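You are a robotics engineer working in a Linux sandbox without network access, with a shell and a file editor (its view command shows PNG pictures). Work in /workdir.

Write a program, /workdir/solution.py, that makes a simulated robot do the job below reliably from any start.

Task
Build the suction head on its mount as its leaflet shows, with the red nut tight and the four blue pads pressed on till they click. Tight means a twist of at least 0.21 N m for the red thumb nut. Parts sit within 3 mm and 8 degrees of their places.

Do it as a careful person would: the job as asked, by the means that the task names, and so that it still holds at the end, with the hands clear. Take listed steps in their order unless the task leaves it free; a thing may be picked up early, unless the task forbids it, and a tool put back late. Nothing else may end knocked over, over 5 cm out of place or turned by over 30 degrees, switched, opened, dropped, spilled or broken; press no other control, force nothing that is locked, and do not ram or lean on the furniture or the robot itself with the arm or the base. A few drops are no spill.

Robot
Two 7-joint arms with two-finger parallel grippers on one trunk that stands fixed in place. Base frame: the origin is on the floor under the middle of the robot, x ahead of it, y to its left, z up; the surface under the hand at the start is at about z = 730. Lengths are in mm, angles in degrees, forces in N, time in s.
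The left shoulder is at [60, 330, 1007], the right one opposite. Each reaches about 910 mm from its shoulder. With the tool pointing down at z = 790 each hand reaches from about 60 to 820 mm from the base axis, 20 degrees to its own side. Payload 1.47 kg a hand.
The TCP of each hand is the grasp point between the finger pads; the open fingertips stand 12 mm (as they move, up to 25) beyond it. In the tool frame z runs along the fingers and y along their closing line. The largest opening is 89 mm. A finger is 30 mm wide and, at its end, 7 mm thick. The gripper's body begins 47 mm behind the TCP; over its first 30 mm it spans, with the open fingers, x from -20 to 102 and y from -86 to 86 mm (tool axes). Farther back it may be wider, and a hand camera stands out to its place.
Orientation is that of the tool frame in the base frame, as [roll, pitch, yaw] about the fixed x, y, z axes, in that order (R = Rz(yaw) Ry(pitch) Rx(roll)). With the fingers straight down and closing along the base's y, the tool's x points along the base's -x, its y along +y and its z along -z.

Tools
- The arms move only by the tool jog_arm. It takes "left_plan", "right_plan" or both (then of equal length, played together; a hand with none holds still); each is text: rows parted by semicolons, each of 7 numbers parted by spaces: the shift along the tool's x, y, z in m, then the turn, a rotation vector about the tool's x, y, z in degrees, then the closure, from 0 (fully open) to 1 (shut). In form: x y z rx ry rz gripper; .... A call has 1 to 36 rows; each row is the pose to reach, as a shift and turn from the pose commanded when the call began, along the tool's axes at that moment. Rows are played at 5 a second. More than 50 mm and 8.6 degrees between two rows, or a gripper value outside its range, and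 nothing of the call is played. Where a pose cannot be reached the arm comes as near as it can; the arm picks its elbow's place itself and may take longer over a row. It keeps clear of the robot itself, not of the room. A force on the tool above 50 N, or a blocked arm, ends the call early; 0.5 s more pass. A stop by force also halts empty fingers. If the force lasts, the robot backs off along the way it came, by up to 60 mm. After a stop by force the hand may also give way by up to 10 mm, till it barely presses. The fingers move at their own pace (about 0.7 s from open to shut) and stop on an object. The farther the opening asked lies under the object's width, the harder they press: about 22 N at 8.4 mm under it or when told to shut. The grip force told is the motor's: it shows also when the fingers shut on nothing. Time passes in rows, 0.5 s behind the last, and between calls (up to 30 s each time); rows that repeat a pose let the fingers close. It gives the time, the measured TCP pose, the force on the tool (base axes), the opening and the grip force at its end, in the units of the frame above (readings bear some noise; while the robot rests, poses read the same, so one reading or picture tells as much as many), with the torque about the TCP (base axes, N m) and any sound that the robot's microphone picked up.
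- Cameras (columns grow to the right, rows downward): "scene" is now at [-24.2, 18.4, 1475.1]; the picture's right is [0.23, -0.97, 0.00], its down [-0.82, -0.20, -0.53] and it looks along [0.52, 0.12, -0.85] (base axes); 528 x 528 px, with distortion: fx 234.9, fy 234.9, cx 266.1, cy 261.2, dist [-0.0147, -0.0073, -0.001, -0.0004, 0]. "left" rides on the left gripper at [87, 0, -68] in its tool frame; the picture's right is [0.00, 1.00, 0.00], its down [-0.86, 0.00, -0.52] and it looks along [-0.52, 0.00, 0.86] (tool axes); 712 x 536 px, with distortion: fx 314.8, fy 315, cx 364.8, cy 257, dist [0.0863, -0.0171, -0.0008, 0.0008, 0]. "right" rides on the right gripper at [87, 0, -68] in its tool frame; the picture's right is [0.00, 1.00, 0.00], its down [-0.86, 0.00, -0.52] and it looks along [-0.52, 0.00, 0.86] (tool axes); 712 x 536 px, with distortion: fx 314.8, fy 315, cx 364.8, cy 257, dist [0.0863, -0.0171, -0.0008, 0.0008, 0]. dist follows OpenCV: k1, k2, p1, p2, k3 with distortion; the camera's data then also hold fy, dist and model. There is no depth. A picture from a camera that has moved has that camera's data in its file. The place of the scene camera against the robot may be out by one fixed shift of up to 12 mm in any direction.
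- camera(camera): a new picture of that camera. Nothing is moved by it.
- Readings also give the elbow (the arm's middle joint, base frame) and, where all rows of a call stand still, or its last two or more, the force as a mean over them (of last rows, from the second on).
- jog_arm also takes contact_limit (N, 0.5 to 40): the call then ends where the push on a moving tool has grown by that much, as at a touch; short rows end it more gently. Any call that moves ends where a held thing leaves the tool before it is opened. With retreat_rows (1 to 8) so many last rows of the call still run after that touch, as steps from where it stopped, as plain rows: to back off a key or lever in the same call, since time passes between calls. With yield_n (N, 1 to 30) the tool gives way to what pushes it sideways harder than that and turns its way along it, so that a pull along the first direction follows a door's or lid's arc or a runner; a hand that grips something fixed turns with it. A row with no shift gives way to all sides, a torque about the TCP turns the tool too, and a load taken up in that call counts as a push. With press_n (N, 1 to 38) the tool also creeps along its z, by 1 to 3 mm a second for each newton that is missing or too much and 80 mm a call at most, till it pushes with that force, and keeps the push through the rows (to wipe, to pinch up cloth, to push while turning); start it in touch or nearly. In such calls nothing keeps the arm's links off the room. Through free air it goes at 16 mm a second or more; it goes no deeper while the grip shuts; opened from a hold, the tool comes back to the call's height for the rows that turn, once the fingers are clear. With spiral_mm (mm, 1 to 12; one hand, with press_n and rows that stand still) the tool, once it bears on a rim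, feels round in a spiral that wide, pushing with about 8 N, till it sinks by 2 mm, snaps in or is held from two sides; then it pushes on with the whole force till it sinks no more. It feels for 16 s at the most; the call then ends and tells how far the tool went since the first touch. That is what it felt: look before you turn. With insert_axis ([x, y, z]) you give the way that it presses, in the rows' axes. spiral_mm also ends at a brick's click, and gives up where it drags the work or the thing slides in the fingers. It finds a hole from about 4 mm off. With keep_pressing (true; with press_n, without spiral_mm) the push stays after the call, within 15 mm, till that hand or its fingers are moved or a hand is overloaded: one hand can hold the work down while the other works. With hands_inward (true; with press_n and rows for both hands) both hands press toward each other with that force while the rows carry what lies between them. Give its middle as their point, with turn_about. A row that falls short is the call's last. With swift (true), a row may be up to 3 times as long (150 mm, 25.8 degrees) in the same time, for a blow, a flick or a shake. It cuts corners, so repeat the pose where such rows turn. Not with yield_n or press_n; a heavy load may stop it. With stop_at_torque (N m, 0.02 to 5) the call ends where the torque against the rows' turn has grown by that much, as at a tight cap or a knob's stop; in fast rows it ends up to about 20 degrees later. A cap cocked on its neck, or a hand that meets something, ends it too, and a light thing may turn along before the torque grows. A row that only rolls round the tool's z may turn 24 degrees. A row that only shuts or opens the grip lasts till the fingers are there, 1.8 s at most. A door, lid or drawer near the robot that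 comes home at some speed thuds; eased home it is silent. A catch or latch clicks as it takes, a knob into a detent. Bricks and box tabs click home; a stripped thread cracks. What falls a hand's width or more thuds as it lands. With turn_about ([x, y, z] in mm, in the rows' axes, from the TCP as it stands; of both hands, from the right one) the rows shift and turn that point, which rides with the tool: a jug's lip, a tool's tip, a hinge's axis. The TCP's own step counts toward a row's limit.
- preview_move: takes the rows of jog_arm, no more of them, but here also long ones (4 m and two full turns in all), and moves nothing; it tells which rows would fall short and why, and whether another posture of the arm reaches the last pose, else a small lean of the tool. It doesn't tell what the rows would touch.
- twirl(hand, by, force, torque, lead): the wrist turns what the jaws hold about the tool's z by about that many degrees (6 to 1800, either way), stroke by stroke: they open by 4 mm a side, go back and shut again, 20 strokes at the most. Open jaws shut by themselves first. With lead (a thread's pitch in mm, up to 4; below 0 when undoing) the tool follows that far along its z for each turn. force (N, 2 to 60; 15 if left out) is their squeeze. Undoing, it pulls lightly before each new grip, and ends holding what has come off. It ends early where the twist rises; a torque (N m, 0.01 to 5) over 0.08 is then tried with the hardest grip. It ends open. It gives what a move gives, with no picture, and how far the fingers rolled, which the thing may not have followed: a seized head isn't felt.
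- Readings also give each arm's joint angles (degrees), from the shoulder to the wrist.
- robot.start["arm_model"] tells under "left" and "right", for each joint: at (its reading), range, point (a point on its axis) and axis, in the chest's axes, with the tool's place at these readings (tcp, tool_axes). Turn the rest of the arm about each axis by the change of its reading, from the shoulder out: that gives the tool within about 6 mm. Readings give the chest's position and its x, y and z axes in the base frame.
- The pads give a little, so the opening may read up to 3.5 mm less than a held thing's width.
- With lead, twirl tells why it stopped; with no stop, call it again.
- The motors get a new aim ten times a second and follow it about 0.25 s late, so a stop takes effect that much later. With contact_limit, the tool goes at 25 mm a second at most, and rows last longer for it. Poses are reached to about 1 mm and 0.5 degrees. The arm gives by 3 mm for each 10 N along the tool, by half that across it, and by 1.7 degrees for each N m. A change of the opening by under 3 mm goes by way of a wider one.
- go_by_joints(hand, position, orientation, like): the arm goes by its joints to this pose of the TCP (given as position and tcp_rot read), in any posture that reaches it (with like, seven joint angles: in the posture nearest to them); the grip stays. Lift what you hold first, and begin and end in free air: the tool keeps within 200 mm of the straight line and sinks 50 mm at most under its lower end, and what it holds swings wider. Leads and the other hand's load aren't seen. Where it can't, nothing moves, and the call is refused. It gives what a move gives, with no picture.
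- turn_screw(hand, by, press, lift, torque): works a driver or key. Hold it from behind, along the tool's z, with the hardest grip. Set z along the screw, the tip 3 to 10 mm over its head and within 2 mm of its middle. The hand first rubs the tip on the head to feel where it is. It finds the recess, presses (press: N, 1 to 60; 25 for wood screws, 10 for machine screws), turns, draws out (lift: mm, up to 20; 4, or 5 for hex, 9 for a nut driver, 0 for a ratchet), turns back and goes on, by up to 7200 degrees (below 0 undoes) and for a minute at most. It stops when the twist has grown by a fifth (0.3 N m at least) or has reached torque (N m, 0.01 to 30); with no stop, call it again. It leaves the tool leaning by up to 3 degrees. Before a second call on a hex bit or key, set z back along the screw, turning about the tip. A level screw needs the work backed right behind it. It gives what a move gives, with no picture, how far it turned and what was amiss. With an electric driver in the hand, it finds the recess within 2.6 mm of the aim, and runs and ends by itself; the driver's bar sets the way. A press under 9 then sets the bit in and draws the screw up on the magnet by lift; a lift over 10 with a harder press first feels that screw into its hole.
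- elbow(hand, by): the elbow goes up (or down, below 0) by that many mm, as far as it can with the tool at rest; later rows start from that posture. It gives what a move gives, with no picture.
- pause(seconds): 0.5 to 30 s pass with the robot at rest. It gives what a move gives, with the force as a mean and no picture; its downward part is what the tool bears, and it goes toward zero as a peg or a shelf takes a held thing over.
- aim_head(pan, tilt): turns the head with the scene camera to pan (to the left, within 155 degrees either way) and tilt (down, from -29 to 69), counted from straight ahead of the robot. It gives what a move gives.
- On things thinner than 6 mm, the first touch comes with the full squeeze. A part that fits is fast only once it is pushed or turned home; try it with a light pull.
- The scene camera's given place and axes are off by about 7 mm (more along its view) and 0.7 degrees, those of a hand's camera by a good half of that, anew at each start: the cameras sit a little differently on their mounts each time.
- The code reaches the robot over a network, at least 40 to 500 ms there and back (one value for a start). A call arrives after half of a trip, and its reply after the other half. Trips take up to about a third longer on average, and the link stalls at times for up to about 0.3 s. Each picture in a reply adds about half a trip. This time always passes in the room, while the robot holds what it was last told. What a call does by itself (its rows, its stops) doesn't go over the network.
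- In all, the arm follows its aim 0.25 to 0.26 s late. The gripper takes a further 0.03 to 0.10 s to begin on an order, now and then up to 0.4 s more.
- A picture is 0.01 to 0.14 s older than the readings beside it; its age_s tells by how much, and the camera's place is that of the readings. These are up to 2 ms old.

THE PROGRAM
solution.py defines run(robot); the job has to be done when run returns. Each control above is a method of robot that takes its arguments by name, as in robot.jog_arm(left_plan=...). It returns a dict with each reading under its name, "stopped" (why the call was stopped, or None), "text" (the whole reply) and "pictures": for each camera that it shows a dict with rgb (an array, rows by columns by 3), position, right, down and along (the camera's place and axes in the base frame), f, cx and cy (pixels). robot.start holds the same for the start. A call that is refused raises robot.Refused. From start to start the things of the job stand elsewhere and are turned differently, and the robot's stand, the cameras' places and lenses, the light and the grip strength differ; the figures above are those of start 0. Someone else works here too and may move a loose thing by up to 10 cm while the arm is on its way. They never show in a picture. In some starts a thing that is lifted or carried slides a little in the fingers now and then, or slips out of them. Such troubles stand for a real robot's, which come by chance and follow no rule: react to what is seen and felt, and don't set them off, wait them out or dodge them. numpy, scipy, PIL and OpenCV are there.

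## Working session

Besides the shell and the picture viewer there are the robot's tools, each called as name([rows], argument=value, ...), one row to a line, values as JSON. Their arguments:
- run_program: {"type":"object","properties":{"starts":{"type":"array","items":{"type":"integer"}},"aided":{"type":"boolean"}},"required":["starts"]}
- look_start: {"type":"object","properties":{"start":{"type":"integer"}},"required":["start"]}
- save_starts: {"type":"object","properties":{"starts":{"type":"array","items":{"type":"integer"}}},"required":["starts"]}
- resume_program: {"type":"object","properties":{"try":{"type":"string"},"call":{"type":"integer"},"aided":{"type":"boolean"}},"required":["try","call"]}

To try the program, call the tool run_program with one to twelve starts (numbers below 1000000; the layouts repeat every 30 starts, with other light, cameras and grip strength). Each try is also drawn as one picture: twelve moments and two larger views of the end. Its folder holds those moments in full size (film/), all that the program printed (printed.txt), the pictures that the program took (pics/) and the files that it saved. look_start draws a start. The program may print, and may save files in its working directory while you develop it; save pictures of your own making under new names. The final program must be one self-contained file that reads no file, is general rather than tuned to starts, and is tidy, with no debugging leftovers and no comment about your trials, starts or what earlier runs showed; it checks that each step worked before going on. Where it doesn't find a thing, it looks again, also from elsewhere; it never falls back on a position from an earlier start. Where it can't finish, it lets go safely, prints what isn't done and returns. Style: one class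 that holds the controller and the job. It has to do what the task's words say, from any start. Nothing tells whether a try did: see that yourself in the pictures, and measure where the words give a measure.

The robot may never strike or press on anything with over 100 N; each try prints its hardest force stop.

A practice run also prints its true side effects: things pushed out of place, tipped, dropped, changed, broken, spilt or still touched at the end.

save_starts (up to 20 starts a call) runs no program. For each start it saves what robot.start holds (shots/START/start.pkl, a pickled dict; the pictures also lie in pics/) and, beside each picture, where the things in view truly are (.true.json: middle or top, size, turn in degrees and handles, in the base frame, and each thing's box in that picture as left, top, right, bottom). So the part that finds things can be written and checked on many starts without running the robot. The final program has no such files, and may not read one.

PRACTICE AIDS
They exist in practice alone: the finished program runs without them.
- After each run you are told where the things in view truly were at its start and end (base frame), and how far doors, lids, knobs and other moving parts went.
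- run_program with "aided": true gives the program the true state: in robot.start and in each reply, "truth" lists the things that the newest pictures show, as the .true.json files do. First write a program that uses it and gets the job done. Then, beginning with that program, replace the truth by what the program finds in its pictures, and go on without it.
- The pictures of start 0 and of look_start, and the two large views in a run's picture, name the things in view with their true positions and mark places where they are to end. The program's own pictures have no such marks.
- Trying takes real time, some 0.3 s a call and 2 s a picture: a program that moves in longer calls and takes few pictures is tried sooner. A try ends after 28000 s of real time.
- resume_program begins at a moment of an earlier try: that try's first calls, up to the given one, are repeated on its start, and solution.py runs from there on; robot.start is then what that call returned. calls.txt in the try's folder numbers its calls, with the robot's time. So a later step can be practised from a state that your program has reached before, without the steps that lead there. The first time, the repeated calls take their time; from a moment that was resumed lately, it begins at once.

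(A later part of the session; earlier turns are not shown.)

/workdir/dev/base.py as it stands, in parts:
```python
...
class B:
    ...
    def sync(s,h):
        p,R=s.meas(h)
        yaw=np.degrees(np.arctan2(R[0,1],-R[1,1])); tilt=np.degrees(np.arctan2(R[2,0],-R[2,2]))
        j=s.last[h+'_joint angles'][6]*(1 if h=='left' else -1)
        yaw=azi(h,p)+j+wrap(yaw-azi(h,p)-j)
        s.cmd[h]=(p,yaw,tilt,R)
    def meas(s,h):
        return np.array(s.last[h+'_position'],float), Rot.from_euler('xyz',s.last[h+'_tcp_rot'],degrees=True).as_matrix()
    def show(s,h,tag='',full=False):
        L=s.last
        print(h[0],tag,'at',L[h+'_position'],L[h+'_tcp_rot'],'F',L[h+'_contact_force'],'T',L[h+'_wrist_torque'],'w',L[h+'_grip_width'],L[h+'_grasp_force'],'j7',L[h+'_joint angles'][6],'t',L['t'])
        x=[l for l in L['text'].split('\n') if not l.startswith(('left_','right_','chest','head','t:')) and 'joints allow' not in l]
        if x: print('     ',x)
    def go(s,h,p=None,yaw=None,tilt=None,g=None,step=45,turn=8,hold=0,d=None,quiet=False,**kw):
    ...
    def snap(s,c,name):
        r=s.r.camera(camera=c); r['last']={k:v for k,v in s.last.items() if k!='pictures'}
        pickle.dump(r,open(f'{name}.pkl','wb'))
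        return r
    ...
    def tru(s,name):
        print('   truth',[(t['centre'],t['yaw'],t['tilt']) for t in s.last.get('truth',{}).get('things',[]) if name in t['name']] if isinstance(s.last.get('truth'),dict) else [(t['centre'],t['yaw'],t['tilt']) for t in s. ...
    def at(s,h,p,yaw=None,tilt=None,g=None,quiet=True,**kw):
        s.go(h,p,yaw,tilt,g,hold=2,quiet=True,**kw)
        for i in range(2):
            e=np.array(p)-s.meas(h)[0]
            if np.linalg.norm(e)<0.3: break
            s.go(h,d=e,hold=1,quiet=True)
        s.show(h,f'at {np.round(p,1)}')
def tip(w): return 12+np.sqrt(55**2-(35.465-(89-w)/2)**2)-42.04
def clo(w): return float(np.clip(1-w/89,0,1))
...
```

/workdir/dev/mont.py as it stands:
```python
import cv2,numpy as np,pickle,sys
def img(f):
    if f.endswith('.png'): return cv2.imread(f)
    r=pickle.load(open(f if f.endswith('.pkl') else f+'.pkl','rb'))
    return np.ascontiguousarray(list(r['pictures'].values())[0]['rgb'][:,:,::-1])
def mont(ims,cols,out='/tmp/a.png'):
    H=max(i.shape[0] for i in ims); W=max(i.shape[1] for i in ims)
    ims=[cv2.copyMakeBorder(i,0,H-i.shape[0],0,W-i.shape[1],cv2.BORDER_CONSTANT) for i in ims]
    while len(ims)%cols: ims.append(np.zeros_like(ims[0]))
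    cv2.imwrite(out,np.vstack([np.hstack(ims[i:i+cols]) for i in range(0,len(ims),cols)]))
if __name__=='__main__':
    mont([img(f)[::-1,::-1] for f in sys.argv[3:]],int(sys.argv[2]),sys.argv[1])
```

run_program(starts=[0], aided=true)

```text
start 0: the program ran to its end; ended at 62 s after 48 calls; force stops 0; side effects: none; picture: runs/007_start0/film.png
truly, at the start (base frame, mm): black coupling middle [557.0, 247.0, 773.0], turned -83.0 degrees; orange seal middle [322.0, 311.0, 748.0], turned -94.0 degrees; orange seal middle [317.0, 221.0, 748.0], turned -94.0 degrees; white filter middle [430.0, 331.0, 745.0], turned 166.0 degrees; green filter sleeve middle [587.0, 113.0, 745.0], turned -97.0 degrees; silver cross middle [531.0, -53.0, 741.0], turned 167.0 degrees; red thumb nut middle [414.0, 182.0, 737.0], turned 38.0 degrees; blue suction pad middle [565.0, 345.0, 743.0], turned 147.0 degrees; blue suction pad middle [419.0, 63.0, 743.0], turned -109.0 degrees; blue suction pad middle [403.0, 241.0, 743.0], turned -126.0 degrees; blue suction pad middle [276.0, 42.0, 743.0], turned 165.0 degrees; black holder ring middle [488.0, 497.0, 740.0], turned 90.0 degrees; black thumb nut middle [410.0, 502.0, 737.0], turned 90.0 degrees; black holder ring middle [570.0, 497.0, 740.0], turned 90.0 degrees; black holder ring middle [488.0, 577.0, 740.0], turned 90.0 degrees; dock sign middle [335.0, 540.0, 757.0], turned -90.0 degrees
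truly, at the end (base frame, mm): black coupling middle [495.0, 128.0, 785.0], turned -90.0 degrees; orange seal middle [322.0, 311.0, 748.0], turned -94.0 degrees; orange seal middle [494.0, 127.0, 764.0], turned -93.0 degrees; white filter middle [430.0, 331.0, 745.0], turned 166.0 degrees; green filter sleeve middle [587.0, 113.0, 745.0], turned -97.0 degrees; silver cross middle [531.0, -53.0, 741.0], turned 167.0 degrees; red thumb nut middle [414.0, 182.0, 737.0], turned 38.0 degrees; blue suction pad middle [565.0, 345.0, 743.0], turned 147.0 degrees; blue suction pad middle [419.0, 63.0, 743.0], turned -109.0 degrees; blue suction pad middle [403.0, 241.0, 743.0], turned -126.0 degrees; blue suction pad middle [276.0, 42.0, 743.0], turned 165.0 degrees; pad board middle [360.0, -7.0, 737.0], turned -90.0 degrees; suction head leaflet middle [755.0, 80.0, 863.0], turned -87.0 degrees; seal board middle [319.0, 266.0, 741.0], turned -94.0 degrees; black grip middle [345.0, -397.0, 743.0], turned 90.0 degrees; blue limit sensor middle [350.0, -324.0, 743.0], turned -96.0 degrees
t 32.5
l to [495.6 127.6 906.9] -90.1 -0 at [494.2, 126.5, 903.2] [-179.9, 0.1, -90.1] F [0.8, 0.5, 0.5] T [-0.05, 0.0, 0.04] w 35.3 0.1 j7 -62.2 t 33.7
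   truth [([495.0, 128.0, 785.0], -90.0, 0)]
l to [317.  221.2 900. ] -4.0 0 at [317.5, 219.8, 894.5] [179.9, -0.1, -3.6] F [0.5, -0.3, -0.2] T [-0.03, -0.01, 0.01] w 75.6 0.1 j7 4.6 t 36.6
l at [317.  221.2 806.9] at [317.6, 221.2, 806.6] [179.9, 0.0, -3.8] F [0.0, 0.6, -0.4] T [-0.01, 0.01, -0.04] w 75.6 0.0 j7 5.3 t 40.1
l at [317.  221.2 766.9] at [317.1, 221.0, 767.3] [179.9, 0.0, -3.8] F [0.6, -0.3, -0.4] T [-0.03, -0.02, 0.0] w 75.6 0.1 j7 8.3 t 43.9
l to [317.9 221.8 772.1] -4.0 0 at [317.1, 221.0, 767.3] [179.9, 0.0, -3.8] F [-0.4, -0.7, 0.2] T [-0.03, 0.0, 0.01] w 54.0 22.2 j7 8.4 t 45.7
l to [317.  221.2 900. ] -4.0 0 at [316.7, 221.3, 897.2] [179.9, 0.0, -3.8] F [-0.4, 0.0, -0.3] T [0.0, -0.01, -0.04] w 54.0 21.4 j7 3.6 t 47.5
   truth [([322.0, 311.0, 748.0], -94.0, 0), ([316.0, 221.0, 879.0], -93.0, 1), ([319.0, 266.0, 741.0], -94.0, 0)]
l to [495.1 128.1 900. ] -4.0 0 at [496.2, 128.5, 893.8] [179.9, 0.0, -3.8] F [-0.4, 0.2, 0.0] T [0.0, -0.02, 0.01] w 54.0 22.0 j7 25.5 t 49.3
l at [495.1 128.1 856.9] at [495.2, 128.0, 857.6] [179.9, 0.0, -3.8] F [0.4, 0.9, -0.2] T [0.01, 0.0, 0.02] w 54.0 21.9 j7 28.0 t 52.5
   truth [([322.0, 311.0, 748.0], -94.0, 0), ([495.0, 128.0, 839.0], -93.0, 1), ([319.0, 266.0, 741.0], -94.0, 0)]
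l to [495.  127.9 783.6] -4.0 0 at [494.7, 127.1, 784.0] [180.0, 0.0, -3.8] F [0.7, 0.4, 1.5] T [0.02, 0.0, -0.01] w 54.0 21.7 j7 34.1 t 57.5
      ["stopped in row 20 (left hand): the force on the tool changed by as much as was asked; the commanded pose now lies on the row's line, as far along as the tool got"]
   truth [([322.0, 311.0, 748.0], -94.0, 0), ([494.0, 127.0, 766.0], -94.0, 1), ([319.0, 266.0, 741.0], -94.0, 0)]
l to [494.7 127.1 784. ] -3.8 0 at [494.7, 126.6, 784.3] [179.9, 0.0, -3.8] F [0.5, -0.1, 0.4] T [0.02, -0.02, 0.0] w 54.0 21.8 j7 34.1 t 58.9
   truth [([322.0, 311.0, 748.0], -94.0, 0), ([494.0, 127.0, 766.0], -94.0, 1), ([319.0, 266.0, 741.0], -94.0, 0)]
l to [494.7 127.1 784. ] -3.8 0 at [494.7, 126.6, 784.2] [179.9, 0.0, -3.8] F [0.3, -0.1, -0.2] T [0.0, -0.01, 0.03] w 75.8 0.2 j7 34.1 t 60.6
l to [495.1 128.1 900. ] -3.8 0 at [495.6, 127.8, 900.1] [179.9, -0.1, -3.8] F [0.3, -0.3, -0.1] T [0.02, 0.01, -0.01] w 75.8 0.1 j7 25.1 t 61.8
   truth [([322.0, 311.0, 748.0], -94.0, 0), ([494.0, 127.0, 764.0], -93.0, 0), ([319.0, 266.0, 741.0], -94.0, 0)]
```

```bash
cd /workdir/runs/007_start0; head -24 printed.txt | cut -c1-260; tail -3 calls.txt; python3 /workdir/dev/mont.py /tmp/a.png 3 c_above c_lift c_over c_on seal_lift seal_over
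```

```text
r to [ 300. -400. 1030.] 179.9 -0 at [299.2, -398.7, 1028.9] [179.9, 0.1, 179.9] F [0.1, 0.4, -1.2] T [-0.01, -0.03, -0.01] w 88.7 0.0 j7 -167.3 t 2.7
l to [ 466.  400. 1000.] 90.0 0 at [465.4, 399.8, 1001.4] [179.9, -0.2, 90.0] F [-0.5, -0.4, -0.1] T [-0.03, 0.05, -0.02] w 88.9 0.1 j7 76.9 t 5.7
l to [ 466.  400. 1000.] 0.0 0 at [465.9, 399.4, 1000.7] [180.0, -0.1, 0.0] F [0.0, -0.1, 0.3] T [-0.01, -0.01, 0.02] w 88.9 0.1 j7 -11.2 t 8.7
l to [557. 247. 900.] -83.0 0 at [557.6, 246.9, 899.4] [179.8, 0.1, -83.1] F [-0.3, -0.2, 0.1] T [0.02, -0.01, 0.03] w 34.8 0.1 j7 -70.8 t 11.5
l at [557.2 246.8 850. ] at [556.9, 246.8, 850.4] [179.8, 0.1, -82.9] F [-0.5, 0.5, -0.1] T [-0.01, 0.03, -0.01] w 34.8 0.1 j7 -68.6 t 14.9
l at [557.2 246.8 815. ] at [556.7, 247.2, 815.3] [179.8, 0.1, -82.9] F [0.2, -0.3, -0.2] T [-0.02, 0.01, 0.0] w 34.8 0.0 j7 -67.2 t 18.6
l to [556.7 248.  815.2] -83.0 0 at [557.0, 246.8, 814.7] [179.8, 0.1, -82.9] F [0.4, 1.1, -0.1] T [0.03, 0.0, 0.02] w 9.5 21.9 j7 -67.2 t 20.3
l to [556.7 248.  865.2] -83.0 0 at [556.3, 248.8, 866.0] [179.8, 0.1, -82.9] F [-0.3, -0.1, -2.7] T [0.01, -0.03, 0.0] w 9.5 22.1 j7 -69.4 t 22.0
   truth [([556.0, 248.0, 824.0], -83.0, 0)]
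l at [495.1 128.1 850. ] at [495.5, 127.3, 850.2] [-180.0, 0.1, -90.1] F [0.0, 0.2, -1.6] T [0.02, -0.06, -0.02] w 9.5 22.3 j7 -59.8 t 25.9
   truth [([496.0, 127.0, 808.0], -90.0, 0)]
l to [495.1 127.7 820.3] -90.0 0 at [495.6, 127.4, 827.0] [-180.0, 0.1, -90.1] F [-0.4, 1.1, 0.9] T [0.03, 0.03, 0.02] w 9.5 21.7 j7 -58.4 t 28.6
      ["stopped in row 10 (left hand): the force on the tool changed by as much as was asked; the commanded pose now lies on the row's line, as far along as the tool got"]
   truth [([495.0, 127.0, 785.0], -90.0, 0)]
l to [495.6 127.4 827. ] -90.1 -0 at [495.6, 127.6, 826.9] [-179.9, 0.1, -90.1] F [-2.5, 3.1, 7.8] T [0.02, 0.06, 0.0] w 9.5 22.1 j7 -58.4 t 30.4
   truth [([496.0, 127.0, 785.0], -90.0, 0)]
l to [495.6 127.6 826.9] -90.1 -0 at [495.5, 127.4, 821.6] [-180.0, 0.1, -90.1] F [0.3, -0.3, -0.3] T [-0.02, 0.05, -0.01] w 35.3 0.0 j7 -58.2 t 32.5
l to [495.6 127.6 906.9] -90.1 -0 at [494.2, 126.5, 903.2] [-179.9, 0.1, -90.1] F [0.8, 0.5, 0.5] T [-0.05, 0.0, 0.04] w 35.3 0.1 j7 -62.2 t 33.7
   truth [([495.0, 128.0, 785.0], -90.0, 0)]
l to [317.  221.2 900. ] -4.0 0 at [317.5, 219.8, 894.5] [179.9, -0.1, -3.6] F [0.5, -0.3, -0.2] T [-0.03, -0.01, 0.01] w 75.6 0.1 j7 4.6 t 36.6
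l at [317.  221.2 806.9] at [317.6, 221.2, 806.6] [179.9, 0.0, -3.8] F [0.0, 0.6, -0.4] T [-0.01, 0.01, -0.04] w 75.6 0.0 j7 5.3 t 40.1
l at [317.  221.2 766.9] at [317.1, 221.0, 767.3] [179.9, 0.0, -3.8] F [0.6, -0.3, -0.4] T [-0.03, -0.02, 0.0] w 75.6 0.1 j7 8.3 t 43.9
l to [317.9 221.8 772.1] -4.0 0 at [317.1, 221.0, 767.3] [179.9, 0.0, -3.8] F [-0.4, -0.7, 0.2] T [-0.03, 0.0, 0.01] w 54.0 22.2 j7 8.4 t 45.7
l to [317.  221.2 900. ] -4.0 0 at [316.7, 221.3, 897.2] [179.9, 0.0, -3.8] F [-0.4, 0.0, -0.3] T [0.0, -0.01, -0.04] w 54.0 21.4 j7 3.6 t 47.5
46 60.6 s jog_arm
47 61.8 s jog_arm
48 61.9 s camera
```

View /tmp/a.png

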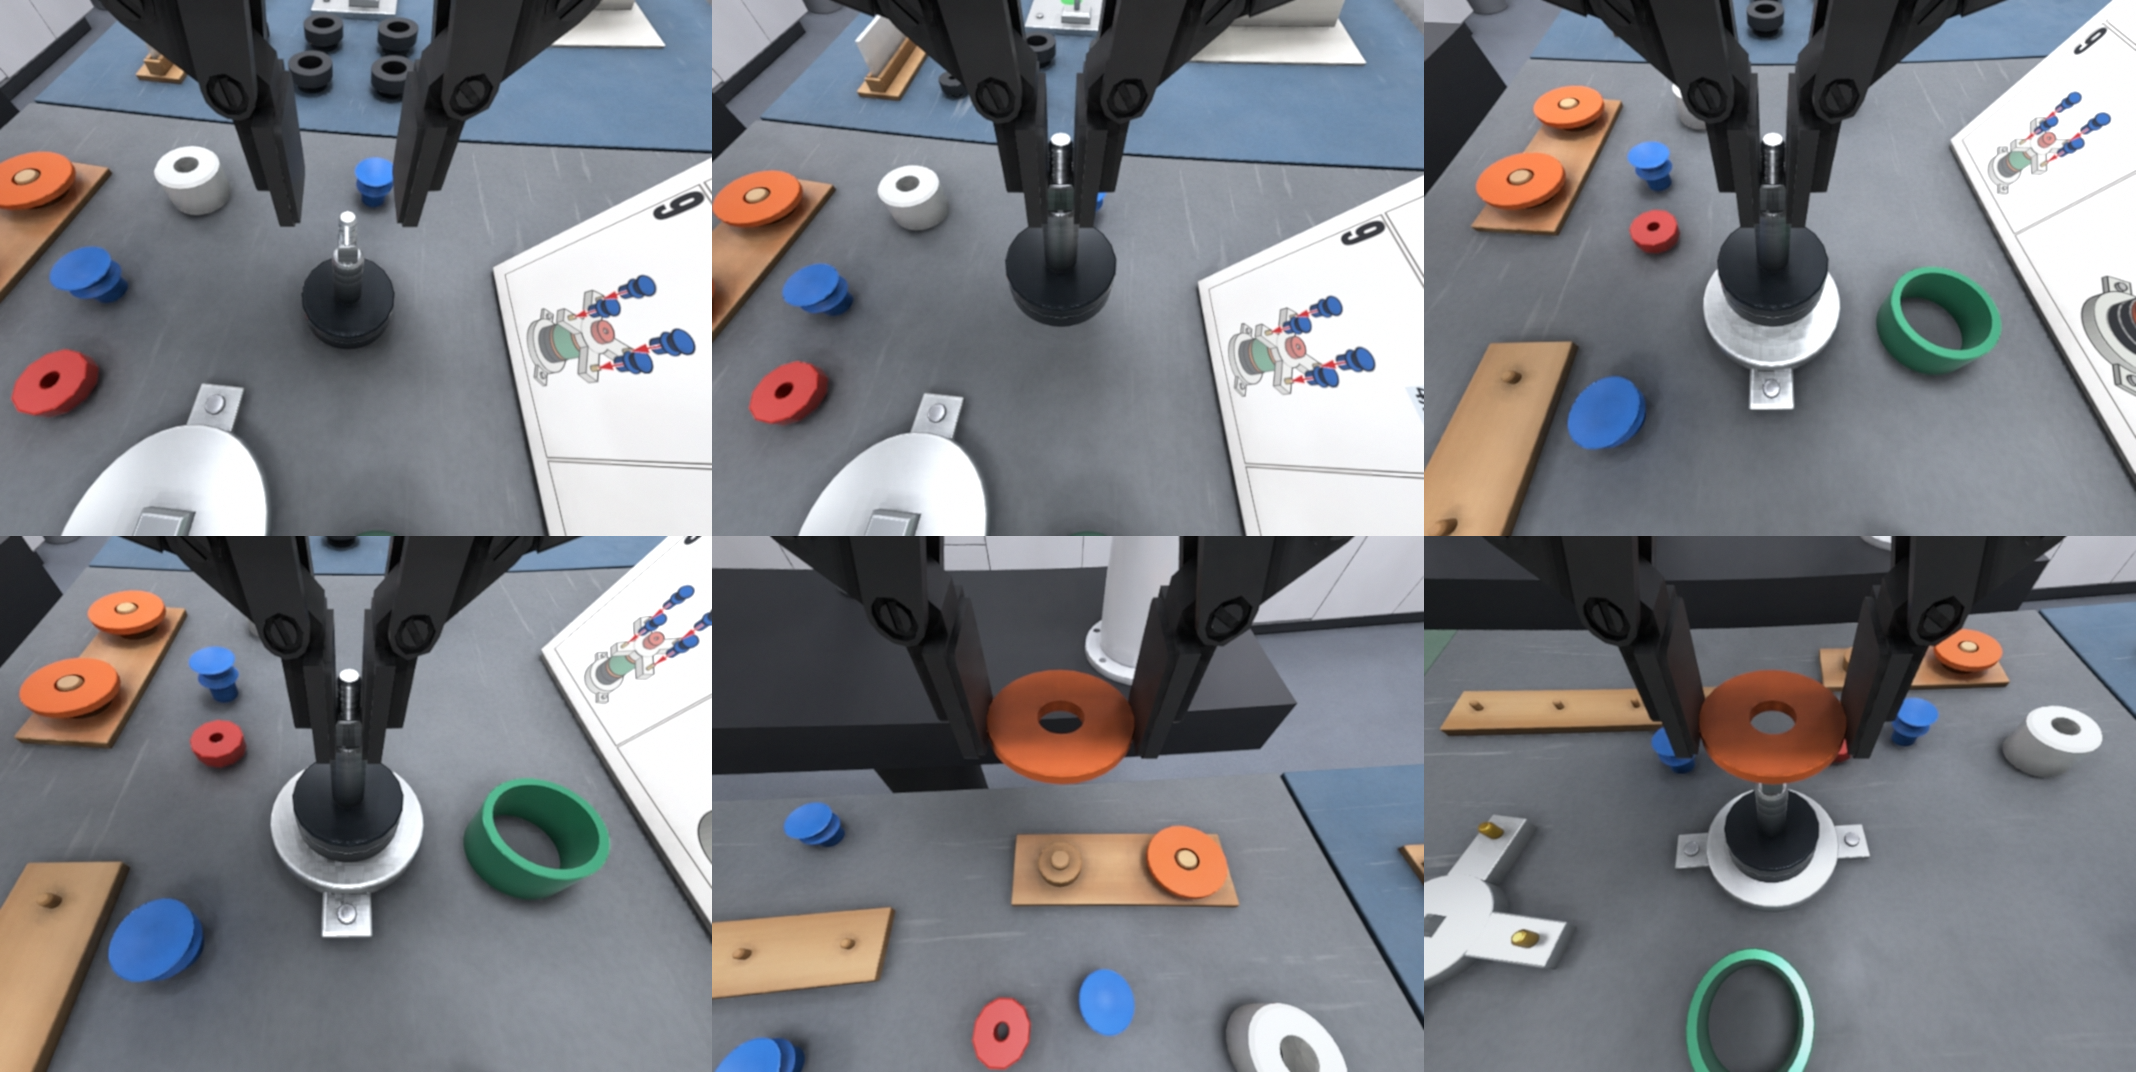

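```bash
cd /workdir; cat dev/base.py > solution.py; cat >> solution.py <<'E'
def run(robot):
    b=B(robot); h='left'
    b.go(h,d=[0,0,1],hold=1)
    for d,hold in [([0.5,0,0],1),([0.5,0,0],1),([0.5,0,0],1),([0,0,0],3),([-0.5,0,0],1),([-0.5,0,0],1),([-0.5,0,0],1),([-0.5,0,0],1),([0,.5,0],0),([0,.5,0],0),([0,.5,0],0),([0,-.5,0],0),([0,-.5,0],0),([0,-.5,0],0),([0,0,-5],0),([0,0,-5],0),([0,0,-5],0),([0,0,-5],0),([0,0,-10],0),([0,0,10],0),([0,0,10],0),([0,0,10],0)]:
        b.go(h,d=d,hold=hold,quiet=True); print(d,hold,np.round(b.meas(h)[0]-b.cmd[h][0],1),b.last[h+'_tcp_rot'])
    def ring(name,xy,top,height,width,floor,dest,yaw,low):
        z=floor+low+tip(width)
        b.go(h,[*xy,900],yaw,0,g=clo(width+22),quiet=True)
        b.at(h,[*xy,z+40])
        b.at(h,[*xy,z],step=15)
        b.go(h,g=1,hold=3)
        b.go(h,[*xy,900],hold=3); b.snap(h,name+'_lift'); b.tru(name)
        dz=z-floor
        b.go(h,[*M,900],quiet=True); b.at(h,[*M,828+5+dz]); b.snap(h,name+'_over'); b.tru(name)
        b.go(h,d=[0,0,dest-833-4],step=4,contact_limit=5); b.tru(name)
        b.go(h,g=clo(width+22),hold=2); b.go(h,[*M,900],quiet=True); b.snap(h,name+'_done'); b.tru(name)
    ring('filter',[430,331],760,30,44,730,767,-40,8)
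    ring('sleeve',[586.8,112.7],760,30,54,730,767,-130,8)
    ring('seal',[322,311],751,5,54,746,797,-4,0.5)
E
```

```text
(no output)
```

resume_program(try="007_start0", call=47, aided=true)

```text
start 0: the program ran to its end; ended at 159 s after 80 calls; force stops 0; side effects: none; picture: runs/008_start0/film.png
truly, at the start (base frame, mm): black coupling middle [557.0, 247.0, 773.0], turned -83.0 degrees; orange seal middle [322.0, 311.0, 748.0], turned -94.0 degrees; orange seal middle [317.0, 221.0, 748.0], turned -94.0 degrees; white filter middle [430.0, 331.0, 745.0], turned 166.0 degrees; green filter sleeve middle [587.0, 113.0, 745.0], turned -97.0 degrees; silver cross middle [531.0, -53.0, 741.0], turned 167.0 degrees; red thumb nut middle [414.0, 182.0, 737.0], turned 38.0 degrees; blue suction pad middle [565.0, 345.0, 743.0], turned 147.0 degrees; blue suction pad middle [419.0, 63.0, 743.0], turned -109.0 degrees; blue suction pad middle [403.0, 241.0, 743.0], turned -126.0 degrees; blue suction pad middle [276.0, 42.0, 743.0], turned 165.0 degrees; black holder ring middle [488.0, 497.0, 740.0], turned 90.0 degrees; black thumb nut middle [410.0, 502.0, 737.0], turned 90.0 degrees; black holder ring middle [570.0, 497.0, 740.0], turned 90.0 degrees; black holder ring middle [488.0, 577.0, 740.0], turned 90.0 degrees; dock sign middle [335.0, 540.0, 757.0], turned -90.0 degrees
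truly, at the end (base frame, mm): black coupling middle [495.0, 128.0, 785.0], turned -90.0 degrees; orange seal middle [496.0, 129.0, 799.0], turned -93.0 degrees; orange seal middle [495.0, 127.0, 764.0], turned -93.0 degrees; green filter sleeve middle [495.0, 128.0, 782.0], turned -97.0 degrees; silver cross middle [531.0, -53.0, 741.0], turned 167.0 degrees; red thumb nut middle [414.0, 182.0, 737.0], turned 38.0 degrees; blue suction pad middle [565.0, 345.0, 743.0], turned 147.0 degrees; blue suction pad middle [419.0, 63.0, 743.0], turned -109.0 degrees; blue suction pad middle [403.0, 241.0, 743.0], turned -126.0 degrees; blue suction pad middle [276.0, 42.0, 743.0], turned 165.0 degrees; pad board middle [360.0, -7.0, 737.0], turned -90.0 degrees; suction head leaflet middle [755.0, 80.0, 863.0], turned -87.0 degrees; seal board middle [319.0, 266.0, 741.0], turned -94.0 degrees; black grip middle [345.0, -397.0, 743.0], turned 90.0 degrees; blue limit sensor middle [350.0, -324.0, 743.0], turned -96.0 degrees; yellow limit sensor middle [350.0, -250.0, 743.0], turned -84.0 degrees
] F [-0.3, 0.2, -0.3] T [-0.03, -0.03, 0.01] w 52.8 22.0 j7 -94.3 t 120.5
   truth [([588.0, 112.0, 885.0], -97.0, 0)]
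l at [495.1 128.1 862.9] at [495.9, 128.2, 862.8] [179.7, -0.1, -130.1] F [0.2, 0.1, -0.4] T [0.02, 0.0, 0.02] w 52.8 22.3 j7 -95.8 t 125.1
   truth [([496.0, 129.0, 849.0], -97.0, 0)]
l to [494.5 129.7 793.2] -130.0 0 at [494.8, 128.1, 796.0] [179.7, -0.1, -130.1] F [0.3, -0.5, 0.6] T [-0.02, 0.01, 0.0] w 52.8 21.4 j7 -89.3 t 129.7
      ["stopped in row 18 (left hand): the force on the tool changed by as much as was asked; the commanded pose now lies on the row's line, as far along as the tool got"]
   truth [([495.0, 128.0, 782.0], -97.0, 0)]
l to [494.8 128.1 796. ] -130.1 0 at [494.4, 129.0, 797.0] [-179.9, 0.0, -130.1] F [0.7, -0.4, -0.1] T [0.03, 0.0, -0.02] w 76.7 0.0 j7 -89.5 t 130.9
   truth [([495.0, 128.0, 782.0], -97.0, 0)]
l at [322.  311.  808.4] at [323.1, 311.3, 807.9] [179.9, -0.1, -4.0] F [0.0, -0.1, 0.9] T [-0.01, 0.02, -0.01] w 76.7 0.0 j7 -23.9 t 139.7
l at [322.  311.  768.4] at [321.8, 310.9, 768.9] [179.9, -0.1, -4.0] F [0.3, -0.3, 0.3] T [-0.03, 0.03, 0.0] w 76.7 0.0 j7 -22.2 t 143.2
l to [322.2 310.7 769.9] -4.0 0 at [321.8, 310.9, 768.9] [179.9, -0.1, -4.0] F [-0.6, -0.3, 0.0] T [0.01, -0.03, 0.0] w 54.1 22.4 j7 -22.2 t 145.0
l to [322. 311. 900.] -4.0 0 at [321.1, 312.7, 898.8] [179.9, -0.1, -4.0] F [-0.9, 0.1, -0.4] T [0.03, -0.01, -0.01] w 54.1 22.0 j7 -23.8 t 146.8
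   truth [([321.0, 313.0, 879.0], -94.0, 1), ([495.0, 127.0, 764.0], -93.0, 0), ([319.0, 266.0, 741.0], -94.0, 0)]
l at [495.1 128.1 855.4] at [495.3, 128.3, 854.7] [-179.9, -0.1, -3.9] F [0.2, -0.2, 0.1] T [0.02, -0.03, -0.03] w 54.1 21.7 j7 1.9 t 153.6
   truth [([495.0, 128.0, 835.0], -93.0, 0), ([495.0, 127.0, 764.0], -93.0, 0), ([319.0, 266.0, 741.0], -94.0, 0)]
l to [496.8 127.6 814.6] -4.0 0 at [496.0, 128.4, 819.8] [-179.9, -0.1, -3.9] F [-1.1, -0.7, 0.7] T [0.01, 0.0, 0.01] w 54.1 22.4 j7 -2.0 t 156.5
      ["stopped in row 10 (left hand): the force on the tool changed by as much as was asked; the commanded pose now lies on the row's line, as far along as the tool got"]
   truth [([496.0, 129.0, 800.0], -93.0, 0), ([495.0, 127.0, 764.0], -93.0, 0), ([319.0, 266.0, 741.0], -94.0, 0)]
l to [496.  128.4 819.8] -3.9 0 at [496.2, 127.6, 819.6] [-179.8, -0.1, -3.9] F [-0.6, -0.4, 0.6] T [0.01, 0.03, 0.0] w 76.0 0.1 j7 -2.0 t 157.7
   truth [([496.0, 129.0, 799.0], -93.0, 0), ([495.0, 127.0, 764.0], -93.0, 0), ([319.0, 266.0, 741.0], -94.0, 0)]
```

```bash
cd /workdir/runs/008_start0; head -36 printed.txt | cut -c1-220; tail -3 calls.txt; python3 /workdir/dev/mont.py /tmp/a.png 3 filter_over filter_done sleeve_over sleeve_done seal_over seal_done
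```

```text
l to [495.5 127.9 900.9] -3.8 0 at [495.0, 127.8, 900.9] [179.9, 0.0, -3.9] F [1.3, -0.4, 0.4] T [0.02, 0.01, 0.02] w 0.0 11.3 j7 24.9 t 62.8
[0.5, 0, 0] 1 [0.1 0.2 0.2] [179.9, 0.0, -3.9]
[0.5, 0, 0] 1 [-0.4  0.1  0.3] [179.9, 0.0, -3.9]
[0.5, 0, 0] 1 [-0.9  0.2  0.2] [179.9, 0.0, -3.9]
[0, 0, 0] 3 [-0.9  0.2  0.3] [179.9, 0.0, -3.9]
[-0.5, 0, 0] 1 [-0.4  0.2  0.3] [179.9, 0.0, -3.9]
[-0.5, 0, 0] 1 [-1.1  0.9  0.1] [179.9, 0.0, -3.9]
[-0.5, 0, 0] 1 [-0.6  0.8  0. ] [179.9, 0.0, -3.9]
[-0.5, 0, 0] 1 [-1.1  0.5  1.2] [179.9, 0.0, -3.9]
[0, 0.5, 0] 0 [-1.4  1.3  1.1] [179.9, 0.0, -3.8]
[0, 0.5, 0] 0 [-1.3  0.7  1.1] [179.9, 0.0, -3.9]
[0, 0.5, 0] 0 [-1.4  0.2  1.1] [179.9, 0.0, -3.9]
[0, -0.5, 0] 0 [-0.5  0.8  1.1] [179.9, 0.0, -3.9]
[0, -0.5, 0] 0 [-1.2  0.1  1. ] [179.9, 0.0, -3.9]
[0, -0.5, 0] 0 [-1.2  0.7  1. ] [179.9, 0.0, -3.9]
[0, 0, -5] 0 [-0.8  0.6  0.6] [179.9, 0.0, -3.9]
[0, 0, -5] 0 [-1.   0.5 -0.1] [179.9, 0.0, -3.9]
[0, 0, -5] 0 [-0.6  0.4  0.8] [179.9, 0.0, -3.9]
[0, 0, -5] 0 [-0.1  0.3  0.2] [179.9, 0.0, -3.9]
[0, 0, -10] 0 [0.3 0.1 1.1] [179.9, 0.0, -3.9]
[0, 0, 10] 0 [-0.3  0.5  1.4] [179.9, 0.0, -3.9]
[0, 0, 10] 0 [-0.4  0.7  1.4] [179.9, -0.1, -3.9]
[0, 0, 10] 0 [-0.9  0.7  1. ] [179.9, -0.1, -3.9]
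l at [430.  331.  801.4] at [429.8, 331.1, 801.5] [179.8, 0.0, -40.0] F [0.2, -0.2, -0.9] T [0.03, -0.01, 0.01] w 66.7 0.1 j7 -40.7 t 87.3
l at [430.  331.  761.4] at [430.3, 330.5, 760.9] [179.8, 0.0, -40.0] F [-0.4, -0.5, 0.3] T [0.01, 0.0, 0.0] w 66.7 0.0 j7 -36.6 t 90.9
l to [431.2 329.7 760.5] -40.0 0 at [430.3, 330.6, 761.1] [179.8, 0.0, -40.0] F [0.6, 0.9, 0.1] T [0.01, 0.01, -0.01] w 43.5 21.8 j7 -36.6 t 92.7
l to [430. 331. 900.] -40.0 0 at [427.6, 332.1, 900.6] [179.8, 0.0, -40.0] F [-0.4, -0.8, -0.8] T [-0.01, 0.02, -0.02] w 43.3 20.8 j7 -45.6 t 94.7
   truth [([427.0, 332.0, 884.0], 171.0, 0), ([587.0, 113.0, 745.0], -97.0, 0)]
l at [495.1 128.1 864.4] at [495.4, 127.0, 864.3] [179.8, 0.0, -40.0] F [-0.8, -0.2, 0.2] T [0.02, 0.0, 0.01] w 43.3 20.6 j7 -9.1 t 99.6
   truth [([495.0, 127.0, 848.0], 171.0, 0), ([587.0, 113.0, 745.0], -97.0, 0)]
l to [495.6 124.8 793.7] -40.0 0 at [494.7, 126.5, 797.9] [179.9, 0.0, -40.0] F [-0.2, 1.0, 1.3] T [0.04, -0.03, 0.02] w 43.3 21.1 j7 -4.1 t 104.0
      ["stopped in row 18 (left hand): the force on the tool changed by as much as was asked; the commanded pose now lies on the row's line, as far along as the tool got"]
   truth [([494.0, 127.0, 782.0], 171.0, 0), ([587.0, 113.0, 745.0], -97.0, 0)]
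l to [494.7 126.5 797.9] -40.0 0 at [495.0, 125.6, 797.9] [179.9, 0.0, -40.0] F [-0.9, -0.2, -0.5] T [0.02, -0.06, -0.02] w 65.9 0.1 j7 -4.0 t 105.2
   truth [([494.0, 127.0, 782.0], 171.0, 0), ([587.0, 113.0, 745.0], -97.0, 0)]
l at [586.8 112.7 799.9] at [587.2, 112.8, 799.8] [179.7, -0.1, -130.1] F [-0.2, -0.2, 0.2] T [0.04, 0.0, 0.02] w 76.0 0.0 j7 -90.0 t 113.1
125 157.7 s jog_arm
126 158.8 s jog_arm
127 158.8 s camera
```

View /tmp/a.png

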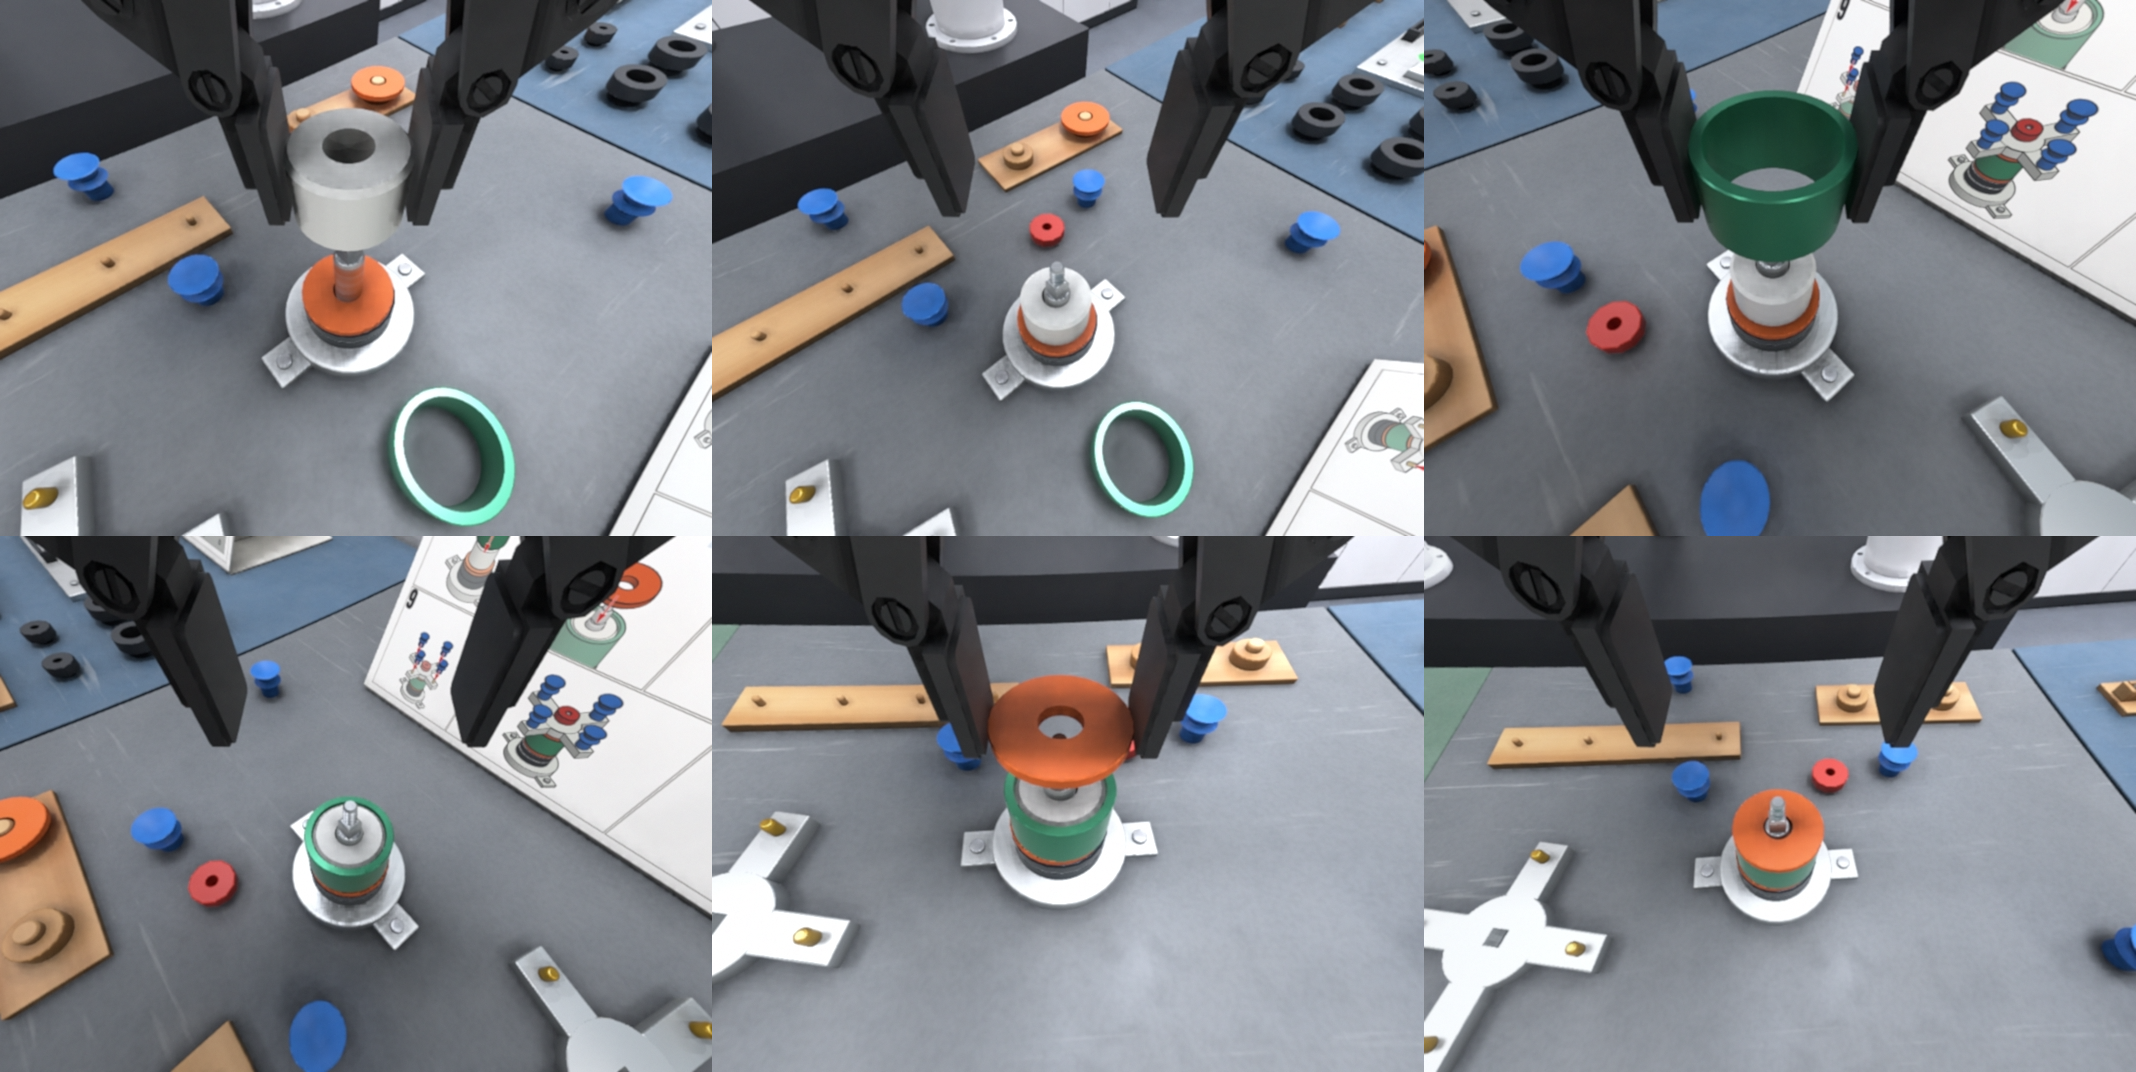

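```bash
cd /workdir; cat dev/base.py > solution.py; cat >> solution.py <<'E'
def run(robot):
    b=B(robot); h='left'
    b.go(h,[350,400,950],g=0,quiet=True)
    h='right'
    b.go(h,[400,-300,1000],90,0,g=clo(80),quiet=True)
    X=[530.6,-52.6]
    b.go(h,[*X,900],32,quiet=True)
    b.at(h,[*X,795]); b.snap(h,'x_above')
    b.at(h,[*X,752.5],step=15); b.snap(h,'x_pre')
    b.go(h,g=1,hold=3); b.snap(h,'x_grip'); b.tru('cross')
    b.go(h,[*X,880],hold=3); b.snap(h,'x_lift'); b.tru('cross')
    b.go(h,[*M,880],45,quiet=True); b.at(h,[*M,856]); b.snap(h,'x_over'); b.tru('cross')
    b.go(h,d=[0,0,-36],step=3,contact_limit=5); b.tru('cross')
    b.go(h,hold=5,press_n=10,spiral_mm=3); b.snap(h,'x_on'); b.tru('cross')
    b.go(h,d=[0,0,3],hold=2)
    b.go(h,g=clo(80),hold=2); b.go(h,[*M,920],quiet=True); b.snap(h,'x_done'); b.tru('cross')
    N=[413.7,182.1]
    b.go(h,[*N,900],38+30,g=clo(50),quiet=True)
    b.at(h,[*N,795]); b.snap(h,'n_above')
    b.at(h,[*N,758],step=15)
    b.go(h,g=1,hold=3)
    b.go(h,[*N,880],hold=3); b.snap(h,'n_lift'); b.tru('nut')
    b.go(h,[*M,880],45,quiet=True); b.at(h,[*M,862]); b.snap(h,'n_over'); b.tru('nut')
    b.go(h,d=[0,0,-16],step=2,contact_limit=4); b.tru('nut'); b.snap(h,'n_on')
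    for i in range(3):
        b.last=robot.twirl(hand=h,by=1800,lead=1.25,torque=0.3); b.show(h,'twirl'); b.sync(h); b.snap(h,f'n_tw{i}'); b.tru('nut')
E
```

```text
(no output)
```

resume_program(try="008_start0", call=126, aided=true)

```text
start 0: the program ran to its end; ended at 397 s after 51 calls; force stops 0; side effects: none; picture: runs/009_start0/film.png
truly, at the start (base frame, mm): black coupling middle [557.0, 247.0, 773.0], turned -83.0 degrees; orange seal middle [322.0, 311.0, 748.0], turned -94.0 degrees; orange seal middle [317.0, 221.0, 748.0], turned -94.0 degrees; white filter middle [430.0, 331.0, 745.0], turned 166.0 degrees; green filter sleeve middle [587.0, 113.0, 745.0], turned -97.0 degrees; silver cross middle [531.0, -53.0, 741.0], turned 167.0 degrees; red thumb nut middle [414.0, 182.0, 737.0], turned 38.0 degrees; blue suction pad middle [565.0, 345.0, 743.0], turned 147.0 degrees; blue suction pad middle [419.0, 63.0, 743.0], turned -109.0 degrees; blue suction pad middle [403.0, 241.0, 743.0], turned -126.0 degrees; blue suction pad middle [276.0, 42.0, 743.0], turned 165.0 degrees; black holder ring middle [488.0, 497.0, 740.0], turned 90.0 degrees; black thumb nut middle [410.0, 502.0, 737.0], turned 90.0 degrees; black holder ring middle [570.0, 497.0, 740.0], turned 90.0 degrees; black holder ring middle [488.0, 577.0, 740.0], turned 90.0 degrees; dock sign middle [335.0, 540.0, 757.0], turned -90.0 degrees
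truly, at the end (base frame, mm): black coupling middle [495.0, 128.0, 785.0], turned -89.0 degrees; orange seal middle [496.0, 128.0, 799.0], turned -93.0 degrees; orange seal middle [495.0, 127.0, 764.0], turned -92.0 degrees; white filter middle [495.0, 128.0, 782.0], turned 167.0 degrees; green filter sleeve middle [495.0, 129.0, 782.0], turned -96.0 degrees; silver cross middle [496.0, 127.0, 813.0], turned -179.0 degrees; red thumb nut middle [495.0, 128.0, 821.0], turned -29.0 degrees; blue suction pad middle [565.0, 345.0, 743.0], turned 147.0 degrees; blue suction pad middle [419.0, 63.0, 743.0], turned -109.0 degrees; blue suction pad middle [403.0, 241.0, 743.0], turned -126.0 degrees; blue suction pad middle [276.0, 42.0, 743.0], turned 165.0 degrees; pad board middle [360.0, -7.0, 737.0], turned -90.0 degrees; dock sign middle [335.0, 540.0, 757.0], turned -90.0 degrees; black thumb nut middle [410.0, 502.0, 737.0], turned 90.0 degrees; seal board middle [319.0, 266.0, 741.0], turned -94.0 degrees; sign foot middle [335.0, 540.0, 739.0], turned -90.0 degrees
  ['the right tool went since the first touch: [1.3, 1.9, 0.0]']
   truth [([496.0, 129.0, 813.0], 180.0, 0)]
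r to [496.  128.7 827.8] 44.9 0 at [496.0, 126.4, 824.8] [-179.9, -0.1, 44.4] F [-0.7, 2.8, -2.0] T [0.07, 0.05, 0.04] w 60.8 21.8 j7 6.7 t 207.0
r to [496.  128.7 827.8] 44.9 0 at [496.5, 126.0, 825.0] [-179.9, -0.1, 44.4] F [-0.2, -0.1, 0.8] T [0.0, -0.03, -0.03] w 79.7 0.1 j7 6.6 t 208.4
   truth [([496.0, 127.0, 813.0], 179.0, 0)]
r at [413.7 182.1 795. ] at [414.2, 182.9, 795.3] [-179.9, 0.0, 67.4] F [1.1, 0.2, 0.9] T [0.0, 0.02, 0.04] w 49.8 0.0 j7 -4.3 t 214.5
r at [413.7 182.1 758. ] at [415.1, 181.6, 759.3] [-180.0, 0.1, 67.4] F [-0.8, 1.1, -0.7] T [-0.02, -0.01, 0.03] w 49.2 0.0 j7 -3.8 t 218.2
r to [414.8 184.  761.5] 68.0 0 at [416.2, 182.2, 761.0] [179.8, 0.0, 67.4] F [1.1, 0.1, 2.1] T [-0.02, -0.04, 0.0] w 32.2 22.1 j7 -3.8 t 219.8
r to [413.7 182.1 880. ] 68.0 0 at [414.2, 181.9, 878.7] [179.9, 0.1, 67.4] F [-0.2, 0.4, 0.2] T [0.0, -0.04, 0.01] w 32.2 21.7 j7 -5.5 t 221.6
   truth [([414.0, 181.0, 856.0], 38.0, 1), ([410.0, 502.0, 737.0], 90.0, 0)]
r at [495.1 128.1 862. ] at [495.7, 127.5, 861.5] [-180.0, -0.1, 44.6] F [0.6, 0.0, 0.0] T [0.0, 0.0, 0.0] w 31.9 22.1 j7 6.4 t 226.2
   truth [([495.0, 127.0, 838.0], 24.0, 1), ([410.0, 502.0, 737.0], 90.0, 0)]
r to [494.7 128.8 847.8] 45.0 0 at [495.4, 128.2, 851.8] [179.9, -0.4, 44.6] F [-0.7, 0.9, 0.7] T [-0.01, -0.02, 0.02] w 31.3 21.8 j7 6.7 t 228.6
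      ["stopped in row 8 (right hand): the force on the tool changed by as much as was asked; the commanded pose now lies on the row's line, as far along as the tool got"]
   truth [([495.0, 128.0, 829.0], 25.0, 0), ([410.0, 502.0, 737.0], 90.0, 0)]
r twirl at [495.5, 127.5, 848.0] [179.4, 0.1, -125.6] F [0.4, 0.0, 0.1] T [0.0, -0.01, -0.01] w 47.3 0.2 j7 164.6 t 292.1
      ['fingers rolled: 1070.0', 'strokes: 7']
   truth [([495.0, 128.0, 825.0], 38.0, 0), ([410.0, 502.0, 737.0], 90.0, 0)]
r twirl at [495.1, 127.7, 845.4] [-179.3, 0.4, -125.9] F [0.0, 0.4, -0.6] T [0.01, 0.0, -0.03] w 47.3 0.1 j7 165.8 t 353.5
      ['fingers rolled: 900.0', 'strokes: 6']
   truth [([495.0, 128.0, 822.0], -141.0, 0), ([410.0, 502.0, 737.0], 90.0, 0)]
r twirl at [495.0, 127.8, 844.9] [179.4, -1.0, 40.2] F [-0.1, -0.3, 0.2] T [0.0, 0.01, 0.0] w 46.3 0.0 j7 12.7 t 396.4
      ['fingers rolled: 234.0', 'strokes: 5', 'stopped: the twist at the wrist rose to the torque asked for']
   truth [([495.0, 128.0, 821.0], -29.0, 0), ([410.0, 502.0, 737.0], 90.0, 0)]
```

```bash
cd /workdir/runs/009_start0; head -22 printed.txt | cut -c1-240; tail -8 calls.txt; python3 /workdir/dev/mont.py /tmp/a.png 3 x_pre x_lift x_on n_lift n_on n_tw2
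```

```text
r at [530.6 -52.6 795. ] at [530.3, -52.3, 795.2] [179.8, 0.0, 32.1] F [0.3, -0.3, 0.6] T [-0.03, 0.0, 0.0] w 80.1 0.0 j7 1.0 t 172.5
r at [530.6 -52.6 752.5] at [530.2, -52.4, 752.7] [179.9, 0.0, 32.1] F [0.0, 0.3, 0.2] T [0.0, 0.01, 0.01] w 80.1 0.0 j7 1.4 t 176.2
r to [530.3 -52.1 753.2] 32.0 0 at [530.6, -52.4, 752.9] [179.9, 0.0, 32.1] F [-0.4, 0.4, 2.2] T [-0.02, 0.0, 0.0] w 60.8 21.6 j7 1.4 t 178.2
   truth [([531.0, -53.0, 741.0], 167.0, 0)]
r to [530.6 -52.6 880. ] 32.0 0 at [531.2, -53.4, 878.2] [179.9, 0.0, 32.1] F [1.2, -1.0, -2.2] T [-0.01, 0.0, -0.04] w 60.8 21.7 j7 0.2 t 180.1
   truth [([531.0, -53.0, 866.0], 167.0, 0)]
r at [495.1 128.1 856. ] at [494.9, 127.5, 856.1] [179.8, -0.1, 44.9] F [-0.4, 0.7, -2.9] T [-0.02, 0.0, -0.01] w 60.8 21.8 j7 6.2 t 185.1
   truth [([495.0, 128.0, 844.0], 180.0, 0)]
r to [494.8 126.5 820.3] 45.0 0 at [495.0, 126.7, 825.2] [179.9, -0.1, 44.9] F [0.2, 2.0, -1.2] T [0.08, 0.04, 0.05] w 60.8 21.9 j7 6.4 t 188.5
      ["stopped in row 12 (right hand): the force on the tool changed by as much as was asked; the commanded pose now lies on the row's line, as far along as the tool got"]
   truth [([495.0, 127.0, 813.0], 180.0, 0)]
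r to [495.  126.7 825.2] 44.9 0 at [496.0, 128.7, 824.8] [-180.0, -0.1, 44.9] F [-0.7, 2.9, 3.0] T [0.07, 0.0, 0.04] w 60.8 21.5 j7 6.5 t 205.7
      ['the right tool went since the first touch: [1.3, 1.9, 0.0]']
   truth [([496.0, 129.0, 813.0], 180.0, 0)]
r to [496.  128.7 827.8] 44.9 0 at [496.0, 126.4, 824.8] [-179.9, -0.1, 44.4] F [-0.7, 2.8, -2.0] T [0.07, 0.05, 0.04] w 60.8 21.8 j7 6.7 t 207.0
r to [496.  128.7 827.8] 44.9 0 at [496.5, 126.0, 825.0] [-179.9, -0.1, 44.4] F [-0.2, -0.1, 0.8] T [0.0, -0.03, -0.03] w 79.7 0.1 j7 6.6 t 208.4
   truth [([496.0, 127.0, 813.0], 179.0, 0)]
r at [413.7 182.1 795. ] at [414.2, 182.9, 795.3] [-179.9, 0.0, 67.4] F [1.1, 0.2, 0.9] T [0.0, 0.02, 0.04] w 49.8 0.0 j7 -4.3 t 214.5
r at [413.7 182.1 758. ] at [415.1, 181.6, 759.3] [-180.0, 0.1, 67.4] F [-0.8, 1.1, -0.7] T [-0.02, -0.01, 0.03] w 49.2 0.0 j7 -3.8 t 218.2
r to [414.8 184.  761.5] 68.0 0 at [416.2, 182.2, 761.0] [179.8, 0.0, 67.4] F [1.1, 0.1, 2.1] T [-0.02, -0.04, 0.0] w 32.2 22.1 j7 -3.8 t 219.8
r to [413.7 182.1 880. ] 68.0 0 at [414.2, 181.9, 878.7] [179.9, 0.1, 67.4] F [-0.2, 0.4, 0.2] T [0.0, -0.04, 0.01] w 32.2 21.7 j7 -5.5 t 221.6
   truth [([414.0, 181.0, 856.0], 38.0, 1), ([410.0, 502.0, 737.0], 90.0, 0)]
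170 228.6 s jog_arm
171 228.7 s camera
172 292.1 s twirl
173 292.1 s camera
174 353.5 s twirl
175 353.6 s camera
176 396.4 s twirl
177 396.4 s camera
```

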